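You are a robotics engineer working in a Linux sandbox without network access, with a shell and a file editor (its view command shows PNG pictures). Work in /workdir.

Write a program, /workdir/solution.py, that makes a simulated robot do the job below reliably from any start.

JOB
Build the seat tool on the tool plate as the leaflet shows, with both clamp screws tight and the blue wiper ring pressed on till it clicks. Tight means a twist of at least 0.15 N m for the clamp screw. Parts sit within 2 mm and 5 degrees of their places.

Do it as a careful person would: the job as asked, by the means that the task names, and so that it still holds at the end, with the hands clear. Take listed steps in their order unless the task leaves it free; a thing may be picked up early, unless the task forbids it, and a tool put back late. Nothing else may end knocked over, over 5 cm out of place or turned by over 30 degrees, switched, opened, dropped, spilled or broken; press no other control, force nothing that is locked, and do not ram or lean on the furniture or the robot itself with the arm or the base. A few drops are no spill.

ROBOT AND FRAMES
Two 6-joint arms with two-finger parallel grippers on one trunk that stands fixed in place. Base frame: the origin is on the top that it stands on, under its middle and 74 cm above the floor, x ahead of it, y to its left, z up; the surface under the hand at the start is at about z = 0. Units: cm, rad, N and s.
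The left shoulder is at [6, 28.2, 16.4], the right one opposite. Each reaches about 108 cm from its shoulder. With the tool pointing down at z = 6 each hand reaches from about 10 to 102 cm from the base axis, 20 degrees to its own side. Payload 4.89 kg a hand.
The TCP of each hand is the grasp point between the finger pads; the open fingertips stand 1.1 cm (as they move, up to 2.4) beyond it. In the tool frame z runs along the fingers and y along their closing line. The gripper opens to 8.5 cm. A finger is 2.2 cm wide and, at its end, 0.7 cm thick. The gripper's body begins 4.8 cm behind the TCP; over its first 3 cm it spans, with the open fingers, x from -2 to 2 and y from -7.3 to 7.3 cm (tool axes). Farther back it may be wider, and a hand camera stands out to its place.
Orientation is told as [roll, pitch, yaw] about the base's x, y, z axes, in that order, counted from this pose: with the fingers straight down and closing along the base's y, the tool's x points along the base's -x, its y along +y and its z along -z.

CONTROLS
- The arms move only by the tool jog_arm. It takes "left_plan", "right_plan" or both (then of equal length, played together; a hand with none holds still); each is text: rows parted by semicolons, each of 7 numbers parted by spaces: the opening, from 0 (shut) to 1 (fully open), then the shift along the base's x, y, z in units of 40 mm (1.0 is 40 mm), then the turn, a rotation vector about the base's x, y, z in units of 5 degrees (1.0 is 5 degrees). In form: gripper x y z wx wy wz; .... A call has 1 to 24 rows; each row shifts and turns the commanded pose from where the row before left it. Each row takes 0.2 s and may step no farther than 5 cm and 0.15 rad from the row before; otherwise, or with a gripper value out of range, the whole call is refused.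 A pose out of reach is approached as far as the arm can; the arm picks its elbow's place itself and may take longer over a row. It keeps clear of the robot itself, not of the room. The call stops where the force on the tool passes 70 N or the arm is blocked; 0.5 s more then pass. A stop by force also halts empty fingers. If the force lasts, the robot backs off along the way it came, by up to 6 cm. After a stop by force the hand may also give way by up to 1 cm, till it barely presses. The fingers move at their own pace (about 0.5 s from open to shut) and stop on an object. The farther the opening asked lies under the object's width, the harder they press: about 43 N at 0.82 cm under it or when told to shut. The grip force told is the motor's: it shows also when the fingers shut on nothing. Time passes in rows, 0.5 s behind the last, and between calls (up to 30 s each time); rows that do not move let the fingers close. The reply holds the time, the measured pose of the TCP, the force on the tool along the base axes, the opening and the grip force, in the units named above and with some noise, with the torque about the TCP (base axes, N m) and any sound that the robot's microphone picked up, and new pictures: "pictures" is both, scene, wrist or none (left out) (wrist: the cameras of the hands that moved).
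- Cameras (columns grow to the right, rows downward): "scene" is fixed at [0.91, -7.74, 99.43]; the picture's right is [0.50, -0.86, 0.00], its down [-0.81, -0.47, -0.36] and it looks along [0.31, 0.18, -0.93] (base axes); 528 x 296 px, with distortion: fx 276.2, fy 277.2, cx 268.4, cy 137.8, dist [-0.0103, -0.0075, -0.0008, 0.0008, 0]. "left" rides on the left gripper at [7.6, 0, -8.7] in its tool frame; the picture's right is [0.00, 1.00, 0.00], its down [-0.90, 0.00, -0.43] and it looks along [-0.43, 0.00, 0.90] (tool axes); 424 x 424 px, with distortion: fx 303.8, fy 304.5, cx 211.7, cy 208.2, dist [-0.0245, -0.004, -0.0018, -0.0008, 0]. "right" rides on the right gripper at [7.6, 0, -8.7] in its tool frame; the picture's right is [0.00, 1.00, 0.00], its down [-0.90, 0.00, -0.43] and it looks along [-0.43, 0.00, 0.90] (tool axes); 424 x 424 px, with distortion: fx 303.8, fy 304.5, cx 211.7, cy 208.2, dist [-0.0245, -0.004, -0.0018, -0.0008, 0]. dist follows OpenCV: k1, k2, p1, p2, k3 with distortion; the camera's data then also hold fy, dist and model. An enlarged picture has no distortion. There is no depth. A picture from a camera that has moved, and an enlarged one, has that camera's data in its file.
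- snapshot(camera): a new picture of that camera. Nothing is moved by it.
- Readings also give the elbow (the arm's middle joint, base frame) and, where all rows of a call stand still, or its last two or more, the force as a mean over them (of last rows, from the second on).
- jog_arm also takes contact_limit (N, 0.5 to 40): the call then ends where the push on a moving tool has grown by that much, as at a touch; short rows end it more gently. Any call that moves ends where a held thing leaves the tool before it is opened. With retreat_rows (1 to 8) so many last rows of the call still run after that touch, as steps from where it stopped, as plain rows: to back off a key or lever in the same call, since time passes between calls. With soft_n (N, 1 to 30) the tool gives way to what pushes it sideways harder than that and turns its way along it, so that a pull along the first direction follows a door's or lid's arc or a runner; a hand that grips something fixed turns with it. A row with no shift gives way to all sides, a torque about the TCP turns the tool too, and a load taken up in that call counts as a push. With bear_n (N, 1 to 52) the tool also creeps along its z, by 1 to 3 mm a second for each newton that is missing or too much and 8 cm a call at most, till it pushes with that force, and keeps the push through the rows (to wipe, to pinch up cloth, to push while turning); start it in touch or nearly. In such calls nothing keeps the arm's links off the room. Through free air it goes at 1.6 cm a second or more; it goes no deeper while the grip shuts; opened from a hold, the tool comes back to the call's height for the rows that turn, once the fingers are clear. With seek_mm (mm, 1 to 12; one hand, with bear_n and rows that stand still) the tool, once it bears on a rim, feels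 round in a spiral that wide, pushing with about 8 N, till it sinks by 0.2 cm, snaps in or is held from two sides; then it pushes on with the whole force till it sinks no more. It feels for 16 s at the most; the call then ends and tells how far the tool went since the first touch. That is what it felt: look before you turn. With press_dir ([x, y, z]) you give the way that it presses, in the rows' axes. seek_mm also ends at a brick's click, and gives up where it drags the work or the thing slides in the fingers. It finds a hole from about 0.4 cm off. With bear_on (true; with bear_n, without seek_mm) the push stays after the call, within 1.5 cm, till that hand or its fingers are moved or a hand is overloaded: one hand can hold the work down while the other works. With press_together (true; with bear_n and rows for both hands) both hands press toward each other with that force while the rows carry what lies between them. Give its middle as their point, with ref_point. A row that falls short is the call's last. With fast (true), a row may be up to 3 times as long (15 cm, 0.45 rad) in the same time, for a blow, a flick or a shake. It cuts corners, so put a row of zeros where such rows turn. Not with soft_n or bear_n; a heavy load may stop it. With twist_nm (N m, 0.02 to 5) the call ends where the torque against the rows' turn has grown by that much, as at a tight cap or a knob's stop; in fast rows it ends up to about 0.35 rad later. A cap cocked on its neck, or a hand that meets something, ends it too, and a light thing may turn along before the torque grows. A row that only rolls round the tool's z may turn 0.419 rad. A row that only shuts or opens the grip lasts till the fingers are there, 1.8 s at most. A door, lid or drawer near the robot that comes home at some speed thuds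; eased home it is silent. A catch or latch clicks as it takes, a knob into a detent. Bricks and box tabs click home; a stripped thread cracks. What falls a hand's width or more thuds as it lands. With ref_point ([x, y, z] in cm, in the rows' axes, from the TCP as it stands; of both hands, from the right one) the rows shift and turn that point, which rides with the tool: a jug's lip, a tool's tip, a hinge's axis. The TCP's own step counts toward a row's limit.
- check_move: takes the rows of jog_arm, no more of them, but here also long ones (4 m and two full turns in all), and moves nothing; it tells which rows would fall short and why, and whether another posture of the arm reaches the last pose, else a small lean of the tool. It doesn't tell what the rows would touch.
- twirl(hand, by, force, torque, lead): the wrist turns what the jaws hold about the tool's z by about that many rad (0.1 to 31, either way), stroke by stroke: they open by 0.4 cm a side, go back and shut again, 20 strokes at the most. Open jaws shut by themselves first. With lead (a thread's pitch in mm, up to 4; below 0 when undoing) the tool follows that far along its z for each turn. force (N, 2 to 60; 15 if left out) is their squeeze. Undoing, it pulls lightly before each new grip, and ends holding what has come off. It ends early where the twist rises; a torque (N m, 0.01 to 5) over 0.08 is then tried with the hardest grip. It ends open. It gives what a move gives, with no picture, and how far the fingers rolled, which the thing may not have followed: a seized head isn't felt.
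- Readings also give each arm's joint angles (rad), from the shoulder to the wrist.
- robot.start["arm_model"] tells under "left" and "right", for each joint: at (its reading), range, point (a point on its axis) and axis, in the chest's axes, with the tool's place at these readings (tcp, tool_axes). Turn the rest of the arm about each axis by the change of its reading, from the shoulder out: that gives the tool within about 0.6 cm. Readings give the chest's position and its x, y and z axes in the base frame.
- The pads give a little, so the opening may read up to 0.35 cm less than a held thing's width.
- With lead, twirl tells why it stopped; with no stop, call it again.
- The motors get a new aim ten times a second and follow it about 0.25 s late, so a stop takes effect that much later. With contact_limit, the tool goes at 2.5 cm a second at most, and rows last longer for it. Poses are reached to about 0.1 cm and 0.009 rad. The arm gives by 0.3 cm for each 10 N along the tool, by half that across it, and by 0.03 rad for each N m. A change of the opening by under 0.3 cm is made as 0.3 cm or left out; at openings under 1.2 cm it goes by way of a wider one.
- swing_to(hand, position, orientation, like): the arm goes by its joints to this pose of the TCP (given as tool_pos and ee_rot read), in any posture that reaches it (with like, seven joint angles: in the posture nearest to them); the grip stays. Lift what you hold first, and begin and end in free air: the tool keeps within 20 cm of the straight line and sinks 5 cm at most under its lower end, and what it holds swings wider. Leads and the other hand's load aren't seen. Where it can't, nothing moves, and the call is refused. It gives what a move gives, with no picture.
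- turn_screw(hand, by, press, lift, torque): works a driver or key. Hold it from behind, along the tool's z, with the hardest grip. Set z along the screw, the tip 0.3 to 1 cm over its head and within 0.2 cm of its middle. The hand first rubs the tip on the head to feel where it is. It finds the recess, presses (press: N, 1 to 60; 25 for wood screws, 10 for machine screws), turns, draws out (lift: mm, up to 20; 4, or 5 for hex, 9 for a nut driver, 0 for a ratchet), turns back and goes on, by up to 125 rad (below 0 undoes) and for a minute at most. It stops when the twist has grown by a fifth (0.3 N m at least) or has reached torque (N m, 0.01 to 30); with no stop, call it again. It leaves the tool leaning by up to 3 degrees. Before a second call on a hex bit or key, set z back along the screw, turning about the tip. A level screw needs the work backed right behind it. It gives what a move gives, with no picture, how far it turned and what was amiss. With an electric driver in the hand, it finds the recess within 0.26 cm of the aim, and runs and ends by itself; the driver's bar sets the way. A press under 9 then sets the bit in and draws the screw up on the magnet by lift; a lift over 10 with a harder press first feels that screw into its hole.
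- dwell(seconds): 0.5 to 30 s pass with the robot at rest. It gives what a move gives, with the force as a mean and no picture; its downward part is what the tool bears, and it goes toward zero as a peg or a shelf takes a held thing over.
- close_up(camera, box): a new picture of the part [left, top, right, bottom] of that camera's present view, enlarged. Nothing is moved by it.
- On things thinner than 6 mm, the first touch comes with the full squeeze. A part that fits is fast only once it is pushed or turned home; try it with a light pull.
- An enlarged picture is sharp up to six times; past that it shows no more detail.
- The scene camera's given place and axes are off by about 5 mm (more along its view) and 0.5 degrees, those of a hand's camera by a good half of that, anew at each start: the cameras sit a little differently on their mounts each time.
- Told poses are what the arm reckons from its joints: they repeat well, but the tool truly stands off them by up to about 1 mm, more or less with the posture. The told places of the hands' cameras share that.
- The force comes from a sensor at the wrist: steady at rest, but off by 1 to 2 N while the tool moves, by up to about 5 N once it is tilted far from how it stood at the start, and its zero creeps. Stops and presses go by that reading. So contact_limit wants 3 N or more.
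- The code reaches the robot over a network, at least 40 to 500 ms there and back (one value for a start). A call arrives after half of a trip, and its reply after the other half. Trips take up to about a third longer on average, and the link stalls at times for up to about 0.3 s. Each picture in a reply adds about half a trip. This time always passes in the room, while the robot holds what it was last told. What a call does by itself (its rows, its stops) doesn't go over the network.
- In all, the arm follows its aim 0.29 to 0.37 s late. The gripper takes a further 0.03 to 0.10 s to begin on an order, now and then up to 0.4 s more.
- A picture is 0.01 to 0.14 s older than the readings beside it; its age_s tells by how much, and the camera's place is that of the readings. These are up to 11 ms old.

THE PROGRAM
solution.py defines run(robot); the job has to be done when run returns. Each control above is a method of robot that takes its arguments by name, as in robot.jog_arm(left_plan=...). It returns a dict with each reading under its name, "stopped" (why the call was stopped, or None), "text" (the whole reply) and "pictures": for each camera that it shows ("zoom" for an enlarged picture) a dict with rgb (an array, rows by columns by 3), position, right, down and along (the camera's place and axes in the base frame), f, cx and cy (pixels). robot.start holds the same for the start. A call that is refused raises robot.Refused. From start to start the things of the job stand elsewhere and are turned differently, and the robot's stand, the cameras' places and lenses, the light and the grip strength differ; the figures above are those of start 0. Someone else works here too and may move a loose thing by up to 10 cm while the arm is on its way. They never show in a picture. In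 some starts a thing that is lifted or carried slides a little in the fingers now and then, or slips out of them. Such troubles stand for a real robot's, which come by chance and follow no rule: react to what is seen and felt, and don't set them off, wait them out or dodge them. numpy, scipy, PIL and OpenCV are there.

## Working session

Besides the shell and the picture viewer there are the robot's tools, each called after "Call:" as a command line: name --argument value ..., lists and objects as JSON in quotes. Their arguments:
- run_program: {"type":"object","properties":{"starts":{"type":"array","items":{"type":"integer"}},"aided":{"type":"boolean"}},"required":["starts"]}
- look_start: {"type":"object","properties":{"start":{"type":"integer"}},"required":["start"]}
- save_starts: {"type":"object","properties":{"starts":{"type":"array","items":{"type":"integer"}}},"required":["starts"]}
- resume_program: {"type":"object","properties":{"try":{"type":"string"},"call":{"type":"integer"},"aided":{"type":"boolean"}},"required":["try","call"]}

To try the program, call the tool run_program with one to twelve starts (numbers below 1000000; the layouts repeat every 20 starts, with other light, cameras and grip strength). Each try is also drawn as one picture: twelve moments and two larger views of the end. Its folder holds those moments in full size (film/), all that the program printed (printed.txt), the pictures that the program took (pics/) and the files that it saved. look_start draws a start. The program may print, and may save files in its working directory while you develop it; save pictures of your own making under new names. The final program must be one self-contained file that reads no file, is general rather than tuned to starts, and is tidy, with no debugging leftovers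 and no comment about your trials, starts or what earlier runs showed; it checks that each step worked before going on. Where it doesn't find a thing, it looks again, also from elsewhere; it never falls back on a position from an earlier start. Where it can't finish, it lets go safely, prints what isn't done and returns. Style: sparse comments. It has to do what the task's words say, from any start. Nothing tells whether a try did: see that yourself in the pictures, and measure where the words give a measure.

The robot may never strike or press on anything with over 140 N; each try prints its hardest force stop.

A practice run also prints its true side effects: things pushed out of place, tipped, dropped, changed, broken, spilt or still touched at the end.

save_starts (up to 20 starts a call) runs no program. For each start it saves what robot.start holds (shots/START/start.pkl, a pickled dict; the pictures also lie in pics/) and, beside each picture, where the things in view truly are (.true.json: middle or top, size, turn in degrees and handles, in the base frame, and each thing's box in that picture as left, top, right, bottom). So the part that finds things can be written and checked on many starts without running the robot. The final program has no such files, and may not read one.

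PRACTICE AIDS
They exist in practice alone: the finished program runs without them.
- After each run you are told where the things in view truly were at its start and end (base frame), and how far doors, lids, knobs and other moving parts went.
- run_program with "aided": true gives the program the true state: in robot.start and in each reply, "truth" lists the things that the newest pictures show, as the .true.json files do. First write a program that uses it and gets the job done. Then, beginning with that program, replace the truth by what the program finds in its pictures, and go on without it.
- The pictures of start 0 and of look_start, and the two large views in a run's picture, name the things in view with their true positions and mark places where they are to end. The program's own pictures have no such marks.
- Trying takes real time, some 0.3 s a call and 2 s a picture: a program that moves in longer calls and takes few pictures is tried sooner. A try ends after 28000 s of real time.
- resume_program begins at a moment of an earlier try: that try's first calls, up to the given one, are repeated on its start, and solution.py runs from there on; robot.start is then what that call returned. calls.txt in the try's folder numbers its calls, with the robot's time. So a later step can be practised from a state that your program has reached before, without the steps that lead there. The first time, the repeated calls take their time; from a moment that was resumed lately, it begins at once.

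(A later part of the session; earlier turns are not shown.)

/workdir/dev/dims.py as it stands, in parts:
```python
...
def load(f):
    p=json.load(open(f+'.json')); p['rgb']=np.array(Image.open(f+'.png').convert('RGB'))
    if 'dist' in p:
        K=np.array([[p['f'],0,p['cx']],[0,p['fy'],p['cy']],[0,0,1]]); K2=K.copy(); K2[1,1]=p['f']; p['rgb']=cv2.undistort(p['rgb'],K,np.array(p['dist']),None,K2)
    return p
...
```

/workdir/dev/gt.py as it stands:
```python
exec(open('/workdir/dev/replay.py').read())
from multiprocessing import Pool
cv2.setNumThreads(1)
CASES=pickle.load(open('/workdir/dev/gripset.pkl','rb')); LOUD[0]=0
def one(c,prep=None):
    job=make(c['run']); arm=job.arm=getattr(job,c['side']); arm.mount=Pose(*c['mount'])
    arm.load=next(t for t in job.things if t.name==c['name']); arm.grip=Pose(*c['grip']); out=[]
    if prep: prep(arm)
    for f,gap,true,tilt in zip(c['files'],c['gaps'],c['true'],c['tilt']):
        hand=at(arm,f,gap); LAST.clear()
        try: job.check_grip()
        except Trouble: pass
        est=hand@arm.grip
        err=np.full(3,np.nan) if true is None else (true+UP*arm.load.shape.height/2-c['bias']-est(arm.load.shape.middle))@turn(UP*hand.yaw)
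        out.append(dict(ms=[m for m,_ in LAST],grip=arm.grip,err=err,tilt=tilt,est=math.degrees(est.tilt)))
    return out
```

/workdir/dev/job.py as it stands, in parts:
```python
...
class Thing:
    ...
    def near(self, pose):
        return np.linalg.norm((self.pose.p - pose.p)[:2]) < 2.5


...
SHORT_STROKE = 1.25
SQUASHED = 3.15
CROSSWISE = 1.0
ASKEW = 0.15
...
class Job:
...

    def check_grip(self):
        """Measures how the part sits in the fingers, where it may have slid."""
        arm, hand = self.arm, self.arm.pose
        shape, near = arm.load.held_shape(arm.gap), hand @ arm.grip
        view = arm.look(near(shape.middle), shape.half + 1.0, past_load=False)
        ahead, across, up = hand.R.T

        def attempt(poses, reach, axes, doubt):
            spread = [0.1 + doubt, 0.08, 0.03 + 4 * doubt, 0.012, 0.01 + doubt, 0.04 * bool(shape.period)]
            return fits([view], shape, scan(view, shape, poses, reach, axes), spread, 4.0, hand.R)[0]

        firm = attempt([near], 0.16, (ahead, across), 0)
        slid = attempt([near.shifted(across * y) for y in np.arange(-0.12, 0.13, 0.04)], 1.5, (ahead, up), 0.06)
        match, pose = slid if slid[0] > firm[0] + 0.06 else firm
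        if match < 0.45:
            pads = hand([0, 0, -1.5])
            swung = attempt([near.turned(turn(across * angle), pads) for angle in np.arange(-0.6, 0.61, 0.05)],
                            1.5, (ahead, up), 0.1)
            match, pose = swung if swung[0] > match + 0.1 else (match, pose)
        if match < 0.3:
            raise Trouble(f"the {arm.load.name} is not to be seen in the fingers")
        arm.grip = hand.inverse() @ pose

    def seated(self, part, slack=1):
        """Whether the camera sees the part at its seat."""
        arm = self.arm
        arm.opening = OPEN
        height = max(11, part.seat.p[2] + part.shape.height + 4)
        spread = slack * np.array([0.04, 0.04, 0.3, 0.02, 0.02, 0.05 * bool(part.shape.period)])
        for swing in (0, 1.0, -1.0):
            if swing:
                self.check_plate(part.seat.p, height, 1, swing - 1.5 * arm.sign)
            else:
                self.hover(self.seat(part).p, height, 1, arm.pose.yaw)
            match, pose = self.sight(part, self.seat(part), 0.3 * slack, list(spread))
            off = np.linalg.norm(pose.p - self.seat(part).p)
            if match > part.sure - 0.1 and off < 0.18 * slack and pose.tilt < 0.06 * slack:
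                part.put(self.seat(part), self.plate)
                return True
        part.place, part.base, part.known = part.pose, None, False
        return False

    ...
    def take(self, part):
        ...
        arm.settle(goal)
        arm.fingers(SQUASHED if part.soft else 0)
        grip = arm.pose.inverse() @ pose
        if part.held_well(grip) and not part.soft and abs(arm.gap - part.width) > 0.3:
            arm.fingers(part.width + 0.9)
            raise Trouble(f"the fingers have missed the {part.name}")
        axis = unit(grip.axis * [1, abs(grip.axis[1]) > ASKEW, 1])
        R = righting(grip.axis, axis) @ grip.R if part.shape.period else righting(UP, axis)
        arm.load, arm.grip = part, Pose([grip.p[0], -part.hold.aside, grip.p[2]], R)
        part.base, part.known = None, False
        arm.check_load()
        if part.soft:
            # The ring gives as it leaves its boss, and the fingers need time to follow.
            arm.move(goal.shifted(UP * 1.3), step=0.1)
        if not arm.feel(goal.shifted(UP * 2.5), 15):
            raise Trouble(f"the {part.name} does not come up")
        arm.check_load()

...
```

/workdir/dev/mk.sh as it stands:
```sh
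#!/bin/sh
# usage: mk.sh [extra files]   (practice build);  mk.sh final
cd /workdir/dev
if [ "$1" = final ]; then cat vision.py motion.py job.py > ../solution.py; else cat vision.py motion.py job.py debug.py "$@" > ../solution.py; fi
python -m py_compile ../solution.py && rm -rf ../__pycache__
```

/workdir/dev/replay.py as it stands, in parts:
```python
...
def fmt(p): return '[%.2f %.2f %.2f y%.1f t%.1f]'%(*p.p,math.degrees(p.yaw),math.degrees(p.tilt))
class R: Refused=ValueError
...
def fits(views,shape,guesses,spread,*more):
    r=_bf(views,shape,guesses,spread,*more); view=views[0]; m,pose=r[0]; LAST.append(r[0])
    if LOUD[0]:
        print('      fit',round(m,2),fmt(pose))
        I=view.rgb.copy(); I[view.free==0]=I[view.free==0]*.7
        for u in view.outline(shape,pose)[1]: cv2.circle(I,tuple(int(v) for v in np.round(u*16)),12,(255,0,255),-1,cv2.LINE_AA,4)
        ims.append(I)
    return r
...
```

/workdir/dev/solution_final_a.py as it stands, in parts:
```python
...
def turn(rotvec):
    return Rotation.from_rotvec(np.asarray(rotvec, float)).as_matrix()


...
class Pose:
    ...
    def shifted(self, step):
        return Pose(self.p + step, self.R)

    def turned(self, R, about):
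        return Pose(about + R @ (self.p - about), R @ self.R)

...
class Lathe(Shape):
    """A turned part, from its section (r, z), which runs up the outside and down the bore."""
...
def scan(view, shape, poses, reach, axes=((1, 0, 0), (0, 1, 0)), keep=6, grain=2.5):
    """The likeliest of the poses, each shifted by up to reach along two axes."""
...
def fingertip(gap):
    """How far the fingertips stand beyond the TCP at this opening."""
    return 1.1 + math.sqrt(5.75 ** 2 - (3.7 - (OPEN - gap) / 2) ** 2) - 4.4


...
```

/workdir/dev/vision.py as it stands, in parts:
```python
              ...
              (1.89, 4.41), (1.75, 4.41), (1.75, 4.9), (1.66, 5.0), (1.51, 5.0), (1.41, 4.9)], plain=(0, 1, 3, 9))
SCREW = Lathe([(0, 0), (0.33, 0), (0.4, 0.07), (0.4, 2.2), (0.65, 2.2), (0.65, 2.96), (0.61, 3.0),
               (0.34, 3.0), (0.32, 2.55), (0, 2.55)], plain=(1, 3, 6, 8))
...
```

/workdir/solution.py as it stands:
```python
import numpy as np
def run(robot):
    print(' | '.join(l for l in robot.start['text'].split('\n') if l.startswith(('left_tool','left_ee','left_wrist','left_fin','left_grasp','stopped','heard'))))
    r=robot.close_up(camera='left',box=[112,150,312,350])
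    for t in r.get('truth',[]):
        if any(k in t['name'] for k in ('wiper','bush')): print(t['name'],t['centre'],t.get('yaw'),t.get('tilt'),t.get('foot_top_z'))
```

```bash
cd /workdir; cp dev/job.py dev/job_v6.py; python - <<'E'
p='/workdir/dev/job.py'; s=open(p).read()
old=s[s.index("        ahead, across, up = hand.R.T\n"):s.index("            swung = attempt(")]
new='''        ahead, across, up = hand.R.T
        pads, lean = hand([0, 0, -1.5]), 0.05 / arm.load.width

        def attempt(poses, reach, axes, doubt):
            spread = [0.1 + doubt, 0.08, 0.03 + 4 * doubt, lean, 0.01 + doubt, 0.04 * bool(shape.period)]
            for match, pose in fits([view], shape, scan(view, shape, poses, reach, axes), spread, 4.0, hand.R):
                if (hand.p - pose(UP * arm.load.hold.waist)) @ up < fingertip(arm.gap) + 0.5:
                    return match, pose
            return 0.0, near

        firm = attempt([near.turned(turn(ahead * lean * i), pads) for i in (-1, 0, 1)], 0.16, (ahead, across), 0)
        slid = attempt([near.shifted(across * y) for y in np.arange(-0.12, 0.13, 0.04)], 1.5, (ahead, up), 0.06)
        match, pose = slid if slid[0] > firm[0] + 0.06 else firm
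        if match < 0.45:
'''
s=s.replace(old,new)
old='''        arm.load, arm.grip = part, Pose([grip.p[0], -part.hold.aside, grip.p[2]], R)
'''
new='''        sag = SAG * (part.soft and part.base is part.tray)
        arm.load, arm.grip = part, Pose([grip.p[0], -part.hold.aside, grip.p[2] - sag], R)
'''
assert old in s; s=s.replace(old,new)
s=s.replace("SQUASHED = 3.15\n","SQUASHED, SAG = 3.15, 0.2\n")
open(p,'w').write(s)
E
diff dev/job_v6.py dev/job.py | head -50
cat > /tmp/s2.py <<'E'
exec(open('/workdir/dev/gt.py').read())
import textwrap
o=open('/workdir/dev/job_v6.py').read(); ns={}
exec(textwrap.dedent(o[o.index('    def check_grip'):o.index('    def seated')]),globals(),ns); OLD,NEW=ns['check_grip'],Job.check_grip
run='/workdir/runs/055_start113'
BAD=[dict(run=run,name='second clamp screw',side='right',mount=(np.array([.14,.08,-.1]),turn(np.array([4.89,5.41,2.42])/1000)),grip=(np.array([x,y,z]),np.eye(3)),files=[run+'/pics/166_zoom.png',run+'/pics/170_zoom.png'],gaps=[1.31,1.31],true=[None,None],tilt=[None,None],bias=0) for x,y,z in((0,0,-4.66),(-.05,-.01,-4.71),(.03,0,-4.63))]
for c in BAD: print([(np.round(x['ms'],2),fmt(x['grip'])) for x in one(c)])
def both(c):
    Job.check_grip=OLD; a=one(c); Job.check_grip=NEW
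    def prep(arm):
        if arm.load.soft: arm.grip=arm.grip.shifted(-UP*SAG)
    return a,one(c,prep)
res=Pool(2).map(both,CASES); pickle.dump([[[{**x,'grip':(x['grip'].p,x['grip'].R)} for x in y] for y in r] for r in res],open('/tmp/s2.pkl','wb'))
for key in ('bush','oval','screw','wiper','mandrel','pin','setting'):
    for k in (0,1):
        rs=[r[k][1] for c,r in zip(CASES,res) if key in c['name'] and r[k][1]['tilt'] is not None]
        e=np.array([x['err'] for x in rs]); ok=abs(e).max(1)<.4; t=np.array([x['est']-x['tilt'] for x in rs])
        print(key.ljust(8),'new' if k else 'old',ok.sum(),'/',len(e),e[ok].mean(0).round(3),e[ok].std(0).round(3),'tilt err %.2f max %.1f'%(np.sqrt((t[ok]**2).mean()),abs(t[ok]).max()),'m',np.percentile([x['ms'][0] for x in rs],[0,5,50]).round(2))
for c,(a,b) in zip(CASES,res):
    d=np.linalg.norm(a[1]['grip'].p-b[1]['grip'].p)
    if d>.13: print(c['run'][14:],c['name'],fmt(a[1]['grip']),a[1]['err'].round(2),'->',fmt(b[1]['grip']),b[1]['err'].round(2),'true tilt',b[1]['tilt'],np.round(b[1]['ms'],2))
E
OMP_NUM_THREADS=1 timeout 570 python /tmp/s2.py 2>&1 | sed 's/np.float64//g; s/array//g'
```

```text
78c78
< SQUASHED = 3.15
---
> SQUASHED, SAG = 3.15, 0.2
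258a259
>         pads, lean = hand([0, 0, -1.5]), 0.05 / arm.load.width
261,262c262,266
<             spread = [0.1 + doubt, 0.08, 0.03 + 4 * doubt, 0.012, 0.01 + doubt, 0.04 * bool(shape.period)]
<             return fits([view], shape, scan(view, shape, poses, reach, axes), spread, 4.0, hand.R)[0]
---
>             spread = [0.1 + doubt, 0.08, 0.03 + 4 * doubt, lean, 0.01 + doubt, 0.04 * bool(shape.period)]
>             for match, pose in fits([view], shape, scan(view, shape, poses, reach, axes), spread, 4.0, hand.R):
>                 if (hand.p - pose(UP * arm.load.hold.waist)) @ up < fingertip(arm.gap) + 0.5:
>                     return match, pose
>             return 0.0, near
264c268
<         firm = attempt([near], 0.16, (ahead, across), 0)
---
>         firm = attempt([near.turned(turn(ahead * lean * i), pads) for i in (-1, 0, 1)], 0.16, (ahead, across), 0)
268d271
<             pads = hand([0, 0, -1.5])
461c464,465
<         arm.load, arm.grip = part, Pose([grip.p[0], -part.hold.aside, grip.p[2]], R)
---
>         sag = SAG * (part.soft and part.base is part.tray)
>         arm.load, arm.grip = part, Pose([grip.p[0], -part.hold.aside, grip.p[2] - sag], R)
[(([0.69, 0.66]), '[-0.06 -0.10 -4.67 y-0.0 t2.3]'), (([0.77, 0.77]), '[-0.05 -0.11 -4.66 y-0.0 t2.3]')]
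[(([0.69, 0.67]), '[-0.03 -0.10 -4.71 y-0.0 t1.9]'), (([0.77, 0.77]), '[-0.01 -0.11 -4.71 y-0.0 t2.0]')]
[(([0.7 , 0.67]), '[-0.08 -0.10 -4.63 y-0.0 t2.2]'), (([0.75, 0.77]), '[-0.09 -0.11 -4.63 y-0.0 t2.2]')]
bush     old 52 / 52 [-0.019 -0.002  0.023] [0.038 0.048 0.047] tilt err 0.22 max 0.5 m [0.51 0.76 0.82]
bush     new 52 / 52 [-0.015 -0.001  0.012] [0.043 0.048 0.07 ] tilt err 0.26 max 0.9 m [0.51 0.76 0.83]
oval     old 50 / 50 [-0.004 -0.003  0.048] [0.056 0.053 0.053] tilt err 0.91 max 1.7 m [0.67 0.69 0.78]
oval     new 50 / 50 [-0.003 -0.003  0.047] [0.056 0.053 0.053] tilt err 1.05 max 2.3 m [0.66 0.68 0.78]
screw    old 82 / 86 [-0.064 -0.001  0.021] [0.082 0.045 0.075] tilt err 1.00 max 4.9 m [0.37 0.47 0.72]
screw    new 85 / 86 [-0.061 -0.001  0.016] [0.081 0.048 0.075] tilt err 1.21 max 5.4 m [0.41 0.56 0.73]
wiper    old 19 / 19 [ 0.078 -0.019 -0.088] [0.057 0.037 0.078] tilt err 1.39 max 5.0 m [0.59 0.77 0.84]
wiper    new 19 / 19 [ 0.032 -0.019 -0.029] [0.051 0.038 0.079] tilt err 1.20 max 4.7 m [0.6  0.75 0.83]
mandrel  old 19 / 19 [-0.044 -0.026  0.016] [0.047 0.054 0.043] tilt err 0.33 max 0.5 m [0.71 0.71 0.75]
mandrel  new 19 / 19 [-0.044 -0.026  0.016] [0.047 0.054 0.043] tilt err 0.33 max 0.6 m [0.7  0.71 0.75]
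pin      old 18 / 18 [-0.066 -0.031  0.083] [0.084 0.043 0.095] tilt err 0.42 max 0.9 m [0.68 0.69 0.75]
pin      new 18 / 18 [-0.078 -0.034  0.104] [0.086 0.047 0.114] tilt err 0.39 max 0.9 m [0.66 0.67 0.75]
setting  old 18 / 18 [-0.051 -0.006  0.049] [0.048 0.037 0.037] tilt err 0.27 max 0.6 m [0.75 0.75 0.79]
setting  new 18 / 18 [-0.051 -0.006  0.048] [0.048 0.037 0.038] tilt err 0.32 max 0.5 m [0.74 0.75 0.79]
027_start6 second clamp screw [0.11 -0.00 -4.82 y0.0 t1.4] [-0.12  0.01  0.12] -> [0.01 0.01 -4.69 y0.0 t1.6] [-0.03  0.01 -0.  ] true tilt 0.0 [0.72 0.74]
028_start1 first clamp screw [2.73 -0.01 -5.67 y-0.0 t31.8] [-2.12 -0.07  1.02] -> [-0.15 -0.11 -4.61 y0.0 t3.3] [-0.06 -0.05 -0.27] true tilt 8.0 [0.62 0.58]
030_start5 guide bush [-0.03 -0.04 -6.74 y-0.0 t0.1] [-0.02 -0.06  0.01] -> [-0.09 -0.08 -6.42 y0.0 t1.3] [ 0.08 -0.05 -0.31] true tilt 1.0 [0.51 0.81]
031_start1 first clamp screw [0.02 -0.04 -4.86 y-0.0 t0.4] [-0.19 -0.02  0.21] -> [-0.10 -0.04 -4.65 y0.0 t0.6] [-0.06 -0.02  0.  ] true tilt 1.0 [0.75 0.72]
031_start5 guide bush [-0.08 -0.02 -6.76 y-0.0 t0.1] [0.01 0.02 0.08] -> [-0.12 -0.05 -6.52 y0.0 t1.0] [ 0.09  0.04 -0.16] true tilt 0.0 [0.52 0.8 ]
032_start4 first clamp screw [-1.00 0.12 -3.57 y0.3 t38.6] [ 0.46 -0.26 -0.96] -> [-1.38 -0.16 -4.33 y-0.3 t38.3] [ 0.3  -0.02 -0.13] true tilt 4.0 [0.41 0.55 0.35]
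032_start4 first clamp screw [-1.76 0.23 -2.43 y0.4 t40.1] [ 1.7  -0.23 -1.16] -> [-0.60 0.22 -3.76 y1.6 t38.9] [-0.   -0.14 -0.86] true tilt 0.0 [0.42 0.44 0.48]
032_start4 first clamp screw [-1.33 -0.02 -4.53 y0.1 t38.1] [-0.24  0.03 -0.04] -> [-1.39 -0.03 -4.38 y-0.2 t37.0] [-0.06  0.02 -0.12] true tilt 6.0 [0.46 0.52]
032_start4 first clamp screw [-0.55 0.06 -5.47 y0.2 t36.5] [-0.75 -0.05  0.53] -> [-0.32 0.09 -4.85 y0.5 t17.9] [-0.09 -0.03 -0.04] true tilt 16.0 [0.72 0.73]
032_start7 first clamp screw [0.03 0.01 -4.76 y0.0 t1.4] [-0.05 -0.06 -0.04] -> [0.14 0.01 -4.98 y0.0 t1.1] [-0.18 -0.06  0.18] true tilt 1.0 [0.78 0.82]
033_start14 first clamp screw [-0.12 -0.01 -4.48 y-0.0 t1.9] [ 0.02  0.02 -0.28] -> [-0.01 -0.02 -4.75 y0.0 t0.7] [-0.12  0.02 -0.  ] true tilt 0.0 [0.76 0.74]
035_start15 wiper ring [-0.15 -0.01 -2.40 y-0.0 t1.7] [ 0.16  0.01 -0.22] -> [-0.07 -0.01 -2.50 y0.0 t0.7] [ 0.09  0.   -0.12] true tilt 2.0 [0.79 0.81]
035_start18 pilot pin [0.04 0.03 -6.35 y0.0 t0.3] [ 0.02 -0.06  0.01] -> [0.17 0.02 -6.67 y0.0 t1.6] [-0.16 -0.11  0.33] true tilt 1.0 [0.67 0.68]
051_start18 first clamp screw [0.10 -0.04 -4.79 y0.0 t1.1] [-0.13  0.04  0.1 ] -> [-0.01 -0.06 -4.69 y-0.0 t1.2] [-0.05  0.03 -0.  ] true tilt 1.0 [0.72 0.76]
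053_start10 second clamp screw [-0.04 -0.01 -4.52 y0.0 t1.6] [-0.04 -0.01 -0.11] -> [0.02 -0.00 -4.66 y-0.0 t0.9] [-0.12 -0.01  0.03] true tilt 0.0 [0.73 0.75]
054_start13 second clamp screw [0.18 -0.00 -4.81 y0.0 t1.3] [-0.07 -0.02  0.11] -> [0.08 -0.01 -4.64 y-0.0 t1.9] [ 0.04 -0.02 -0.06] true tilt 1.0 [0.73 0.79]
058_start113 first clamp screw [0.00 0.00 -4.63 y-0.0 t0.2] [ 0.02 -0.06  0.04] -> [0.13 -0.00 -4.73 y0.0 t1.2] [-0.09 -0.06  0.15] true tilt 0.0 [0.74 0.76]
058_start113 second clamp screw [-0.10 -0.02 -4.72 y0.0 t0.4] [-0.04 -0.12  0.07] -> [0.06 -0.03 -4.88 y-0.0 t1.2] [-0.17 -0.14  0.23] true tilt 1.0 [0.67 0.73]
```

```bash
cd /workdir; python - <<'E'
p='/workdir/dev/job.py'; s=open(p).read()
s=s.replace("if (hand.p - pose(UP * arm.load.hold.waist)) @ up < fingertip(arm.gap) + 0.5:","if (hand.p - pose(UP * shape.height)) @ up < fingertip(arm.gap):")
open(p,'w').write(s)
E
cat > /tmp/s3.py <<'E'
exec(open('/workdir/dev/gt.py').read())
S=[c for c in CASES if 'screw' in c['name'] and '032_' not in c['run'] and c['tilt'][1] is not None][::2]
def trial(a):
    global SCREW
    r0,z0,r,plain=a
    SCREW=Lathe([(0, 0), (r0, 0), (r, z0), (r, 2.2), (0.65, 2.2), (0.65, 2.96), (0.61, 3.0),(0.34, 3.0), (0.32, 2.55), (0, 2.55)], plain=plain)
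    rs=[one(c)[1] for c in S]; e=np.array([x['err'] for x in rs]); m=np.array([x['ms'][:2] for x in rs])
    return a,len(e),e.mean(0).round(3),e.std(0).round(3),abs(e[:,0]).max().round(2),'firm',np.percentile(m[:,0],[0,10,50]).round(2),'slid-firm %.3f'%(m[:,1]-m[:,0]).mean(),(m[:,1]>m[:,0]+.06).sum()
for r in Pool(2).imap(trial,[(.33,.07,.4,(1,3,6,8)),(.3,.13,.4,(1,3,6,8)),(.3,.13,.385,(1,3,6,8)),(.3,.18,.385,(1,3,6,8)),(.33,.07,.385,(1,3,6,8)),(.3,.13,.37,(1,3,6,8))]): print(*r,flush=True)
E
OMP_NUM_THREADS=1 timeout 570 python /tmp/s3.py 2>&1
```

```text
(0.33, 0.07, 0.4, (1, 3, 6, 8)) 39 [-0.064  0.006  0.021] [0.063 0.05  0.081] 0.2 firm [0.62 0.7  0.73] slid-firm 0.016 4
(0.3, 0.13, 0.4, (1, 3, 6, 8)) 39 [-0.048  0.006  0.009] [0.059 0.049 0.062] 0.19 firm [0.62 0.72 0.76] slid-firm 0.008 1
(0.3, 0.13, 0.385, (1, 3, 6, 8)) 39 [-0.021  0.007 -0.027] [0.084 0.051 0.111] 0.2 firm [0.63 0.68 0.71] slid-firm 0.022 1
(0.3, 0.18, 0.385, (1, 3, 6, 8)) 39 [ 0.004  0.009 -0.046] [0.071 0.051 0.106] 0.16 firm [0.56 0.65 0.71] slid-firm 0.030 5
(0.33, 0.07, 0.385, (1, 3, 6, 8)) 39 [-0.016  0.007 -0.05 ] [0.103 0.05  0.145] 0.21 firm [0.57 0.64 0.69] slid-firm 0.020 5
(0.3, 0.13, 0.37, (1, 3, 6, 8)) 39 [-0.035  0.009  0.001] [0.061 0.055 0.057] 0.18 firm [0.61 0.64 0.69] slid-firm 0.008 0
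```

```bash
cd /workdir; cp dev/vision.py dev/vision_v6.py; sed -i 's/SCREW = Lathe(\[(0, 0), (0.33, 0), (0.4, 0.07),/SCREW = Lathe([(0, 0), (0.3, 0), (0.4, 0.13),/' dev/vision.py; diff dev/vision_v6.py dev/vision.py; OMP_NUM_THREADS=1 timeout 570 python /tmp/s2.py 2>&1 | sed 's/np.float64//g; s/array//g' | cut -c1-220
```

```text
285c285
< SCREW = Lathe([(0, 0), (0.33, 0), (0.4, 0.07), (0.4, 2.2), (0.65, 2.2), (0.65, 2.96), (0.61, 3.0),
---
> SCREW = Lathe([(0, 0), (0.3, 0), (0.4, 0.13), (0.4, 2.2), (0.65, 2.2), (0.65, 2.96), (0.61, 3.0),
[(([0.67, 0.7 ]), '[-0.07 -0.10 -4.66 y-0.0 t1.9]'), (([0.78, 0.78]), '[-0.06 -0.11 -4.66 y-0.0 t2.2]')]
[(([0.7 , 0.66]), '[-0.03 -0.10 -4.71 y-0.0 t1.9]'), (([0.77, 0.78]), '[-0.04 -0.11 -4.71 y-0.0 t2.2]')]
[(([0.71, 0.68]), '[-0.08 -0.10 -4.64 y-0.0 t2.4]'), (([0.78, 0.77]), '[-0.07 -0.11 -4.64 y-0.0 t2.0]')]
bush     old 52 / 52 [-0.019 -0.002  0.023] [0.038 0.048 0.047] tilt err 0.22 max 0.5 m [0.51 0.76 0.82]
bush     new 52 / 52 [-0.019 -0.002  0.023] [0.038 0.048 0.047] tilt err 0.22 max 0.5 m [0.51 0.76 0.83]
oval     old 50 / 50 [-0.004 -0.003  0.048] [0.056 0.053 0.053] tilt err 0.91 max 1.7 m [0.67 0.69 0.78]
oval     new 50 / 50 [-0.003 -0.003  0.047] [0.056 0.053 0.053] tilt err 1.05 max 2.3 m [0.66 0.68 0.78]
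screw    old 84 / 86 [-0.039 -0.001 -0.002] [0.071 0.045 0.06 ] tilt err 1.15 max 7.6 m [0.39 0.48 0.74]
screw    new 85 / 86 [-0.042 -0.001  0.002] [0.068 0.048 0.058] tilt err 1.01 max 5.1 m [0.44 0.61 0.76]
wiper    old 19 / 19 [ 0.078 -0.019 -0.088] [0.057 0.037 0.078] tilt err 1.39 max 5.0 m [0.59 0.77 0.84]
wiper    new 19 / 19 [ 0.032 -0.019 -0.029] [0.051 0.038 0.079] tilt err 1.20 max 4.7 m [0.6  0.75 0.83]
mandrel  old 19 / 19 [-0.044 -0.026  0.016] [0.047 0.054 0.043] tilt err 0.33 max 0.5 m [0.71 0.71 0.75]
mandrel  new 19 / 19 [-0.044 -0.026  0.016] [0.047 0.054 0.043] tilt err 0.33 max 0.6 m [0.7  0.71 0.75]
pin      old 18 / 18 [-0.066 -0.031  0.083] [0.084 0.043 0.095] tilt err 0.42 max 0.9 m [0.68 0.69 0.75]
pin      new 18 / 18 [-0.078 -0.034  0.104] [0.086 0.047 0.114] tilt err 0.39 max 0.9 m [0.66 0.67 0.75]
setting  old 18 / 18 [-0.051 -0.006  0.049] [0.048 0.037 0.037] tilt err 0.27 max 0.6 m [0.75 0.75 0.79]
setting  new 18 / 18 [-0.051 -0.006  0.048] [0.048 0.037 0.038] tilt err 0.32 max 0.5 m [0.74 0.75 0.79]
027_start32 second clamp screw [-0.03 0.03 -4.45 y0.0 t0.6] [ 0.06  0.02 -0.18] -> [0.08 0.03 -4.66 y0.0 t0.3] [-0.06  0.01  0.03] true tilt 1.0 [0.71 0.76]
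032_start4 first clamp screw [-1.32 0.20 -2.96 y0.4 t39.9] [ 1.03 -0.2  -1.03] -> [-0.74 0.21 -3.77 y0.7 t38.8] [ 0.1  -0.19 -0.76] true tilt 0.0 [0.44 0.48 0.45]
032_start4 first clamp screw [-0.60 0.06 -5.42 y0.2 t37.0] [-0.69 -0.05  0.52] -> [-0.40 0.08 -4.78 y0.4 t18.7] [-0.02 -0.04 -0.05] true tilt 16.0 [0.77 0.77]
033_start13 second clamp screw [0.03 0.02 -4.71 y0.0 t0.4] [ 0.04 -0.03 -0.03] -> [0.13 0.01 -4.89 y0.0 t0.6] [-0.07 -0.04  0.15] true tilt 1.0 [0.76 0.81]
035_start15 wiper ring [-0.15 -0.01 -2.40 y-0.0 t1.7] [ 0.16  0.01 -0.22] -> [-0.07 -0.01 -2.50 y0.0 t0.7] [ 0.09  0.   -0.12] true tilt 2.0 [0.79 0.81]
035_start18 pilot pin [0.04 0.03 -6.35 y0.0 t0.3] [ 0.02 -0.06  0.01] -> [0.17 0.02 -6.67 y0.0 t1.6] [-0.16 -0.11  0.33] true tilt 1.0 [0.67 0.68]
053_start10 second clamp screw [-0.09 -0.00 -4.49 y0.0 t1.0] [-0.01 -0.01 -0.14] -> [-0.01 -0.02 -4.66 y0.0 t0.9] [-0.11 -0.03  0.03] true tilt 0.0 [0.74 0.75]
```

```bash
cd /workdir; sed -i 's|pads, lean = hand(\[0, 0, -1.5\]), 0.05 / arm.load.width|pads, lean = hand([0, 0, -1.5]), 0.04 if shape is SCREW else 0.012|' dev/job.py; sed -n '/def check_grip/,/def seated/p' dev/job.py; OMP_NUM_THREADS=1 timeout 570 python /tmp/s2.py 2>&1 | sed 's/np.float64//g; s/array//g' | cut -c1-200 | grep -v ' old '; dev/mk.sh final; awk 'length>120' solution.py | wc -l; cp solution.py dev/solution_final_b.py; md5sum solution.py
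```

```text
    def check_grip(self):
        """Measures how the part sits in the fingers, where it may have slid."""
        arm, hand = self.arm, self.arm.pose
        shape, near = arm.load.held_shape(arm.gap), hand @ arm.grip
        view = arm.look(near(shape.middle), shape.half + 1.0, past_load=False)
        ahead, across, up = hand.R.T
        pads, lean = hand([0, 0, -1.5]), 0.04 if shape is SCREW else 0.012

        def attempt(poses, reach, axes, doubt):
            spread = [0.1 + doubt, 0.08, 0.03 + 4 * doubt, lean, 0.01 + doubt, 0.04 * bool(shape.period)]
            for match, pose in fits([view], shape, scan(view, shape, poses, reach, axes), spread, 4.0, hand.R):
                if (hand.p - pose(UP * shape.height)) @ up < fingertip(arm.gap):
                    return match, pose
            return 0.0, near

        firm = attempt([near.turned(turn(ahead * lean * i), pads) for i in (-1, 0, 1)], 0.16, (ahead, across), 0)
        slid = attempt([near.shifted(across * y) for y in np.arange(-0.12, 0.13, 0.04)], 1.5, (ahead, up), 0.06)
        match, pose = slid if slid[0] > firm[0] + 0.06 else firm
        if match < 0.45:
            swung = attempt([near.turned(turn(across * angle), pads) for angle in np.arange(-0.6, 0.61, 0.05)],
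                            1.5, (ahead, up), 0.1)
            match, pose = swung if swung[0] > match + 0.1 else (match, pose)
        if match < 0.3:
            raise Trouble(f"the {arm.load.name} is not to be seen in the fingers")
        arm.grip = hand.inverse() @ pose

    def seated(self, part, slack=1):
[(([0.67, 0.7 ]), '[-0.07 -0.10 -4.66 y-0.0 t1.9]'), (([0.78, 0.78]), '[-0.06 -0.11 -4.66 y-0.0 t2.2]')]
[(([0.7 , 0.66]), '[-0.03 -0.10 -4.71 y-0.0 t1.9]'), (([0.77, 0.78]), '[-0.04 -0.11 -4.71 y-0.0 t2.2]')]
[(([0.71, 0.68]), '[-0.08 -0.10 -4.64 y-0.0 t2.4]'), (([0.78, 0.77]), '[-0.07 -0.11 -4.64 y-0.0 t2.0]')]
bush     new 52 / 52 [-0.019 -0.002  0.023] [0.038 0.048 0.047] tilt err 0.22 max 0.5 m [0.51 0.76 0.83]
oval     new 50 / 50 [-0.004 -0.002  0.048] [0.056 0.053 0.053] tilt err 0.50 max 0.9 m [0.67 0.71 0.79]
screw    new 85 / 86 [-0.042 -0.001  0.002] [0.068 0.048 0.058] tilt err 1.01 max 5.1 m [0.44 0.61 0.76]
wiper    new 19 / 19 [ 0.032 -0.019 -0.03 ] [0.052 0.038 0.08 ] tilt err 1.22 max 4.8 m [0.6  0.75 0.83]
mandrel  new 19 / 19 [-0.044 -0.026  0.016] [0.047 0.054 0.043] tilt err 0.33 max 0.6 m [0.7  0.71 0.75]
pin      new 18 / 18 [-0.07  -0.036  0.09 ] [0.083 0.049 0.098] tilt err 0.42 max 0.9 m [0.66 0.66 0.75]
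setting  new 18 / 18 [-0.051 -0.006  0.048] [0.048 0.038 0.038] tilt err 0.32 max 0.5 m [0.75 0.75 0.79]
027_start32 second clamp screw [-0.03 0.03 -4.45 y0.0 t0.6] [ 0.06  0.02 -0.18] -> [0.08 0.03 -4.66 y0.0 t0.3] [-0.06  0.01  0.03] true tilt 1.0 [0.71 0.76]
031_start3 pilot pin [0.01 0.03 -6.32 y-0.0 t0.3] [-0.02  0.06  0.05] -> [0.05 0.03 -6.45 y0.0 t0.8] [-0.09  0.06  0.17] true tilt 0.0 [0.73 0.73]
032_start4 first clamp screw [-1.32 0.20 -2.96 y0.4 t39.9] [ 1.03 -0.2  -1.03] -> [-0.74 0.21 -3.77 y0.7 t38.8] [ 0.1  -0.19 -0.76] true tilt 0.0 [0.44 0.48 0.45]
032_start4 first clamp screw [-0.60 0.06 -5.42 y0.2 t37.0] [-0.69 -0.05  0.52] -> [-0.40 0.08 -4.78 y0.4 t18.7] [-0.02 -0.04 -0.05] true tilt 16.0 [0.77 0.77]
033_start13 second clamp screw [0.03 0.02 -4.71 y0.0 t0.4] [ 0.04 -0.03 -0.03] -> [0.13 0.01 -4.89 y0.0 t0.6] [-0.07 -0.04  0.15] true tilt 1.0 [0.76 0.81]
035_start15 wiper ring [-0.15 -0.01 -2.40 y-0.0 t1.7] [ 0.16  0.01 -0.22] -> [-0.07 -0.01 -2.50 y0.0 t0.7] [ 0.08  0.   -0.12] true tilt 2.0 [0.78 0.81]
053_start10 second clamp screw [-0.09 -0.00 -4.49 y0.0 t1.0] [-0.01 -0.01 -0.14] -> [-0.01 -0.02 -4.66 y0.0 t0.9] [-0.11 -0.03  0.03] true tilt 0.0 [0.74 0.75]
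0
f19981ab68cf3e9cc84be94a84dbb088  solution.py
```

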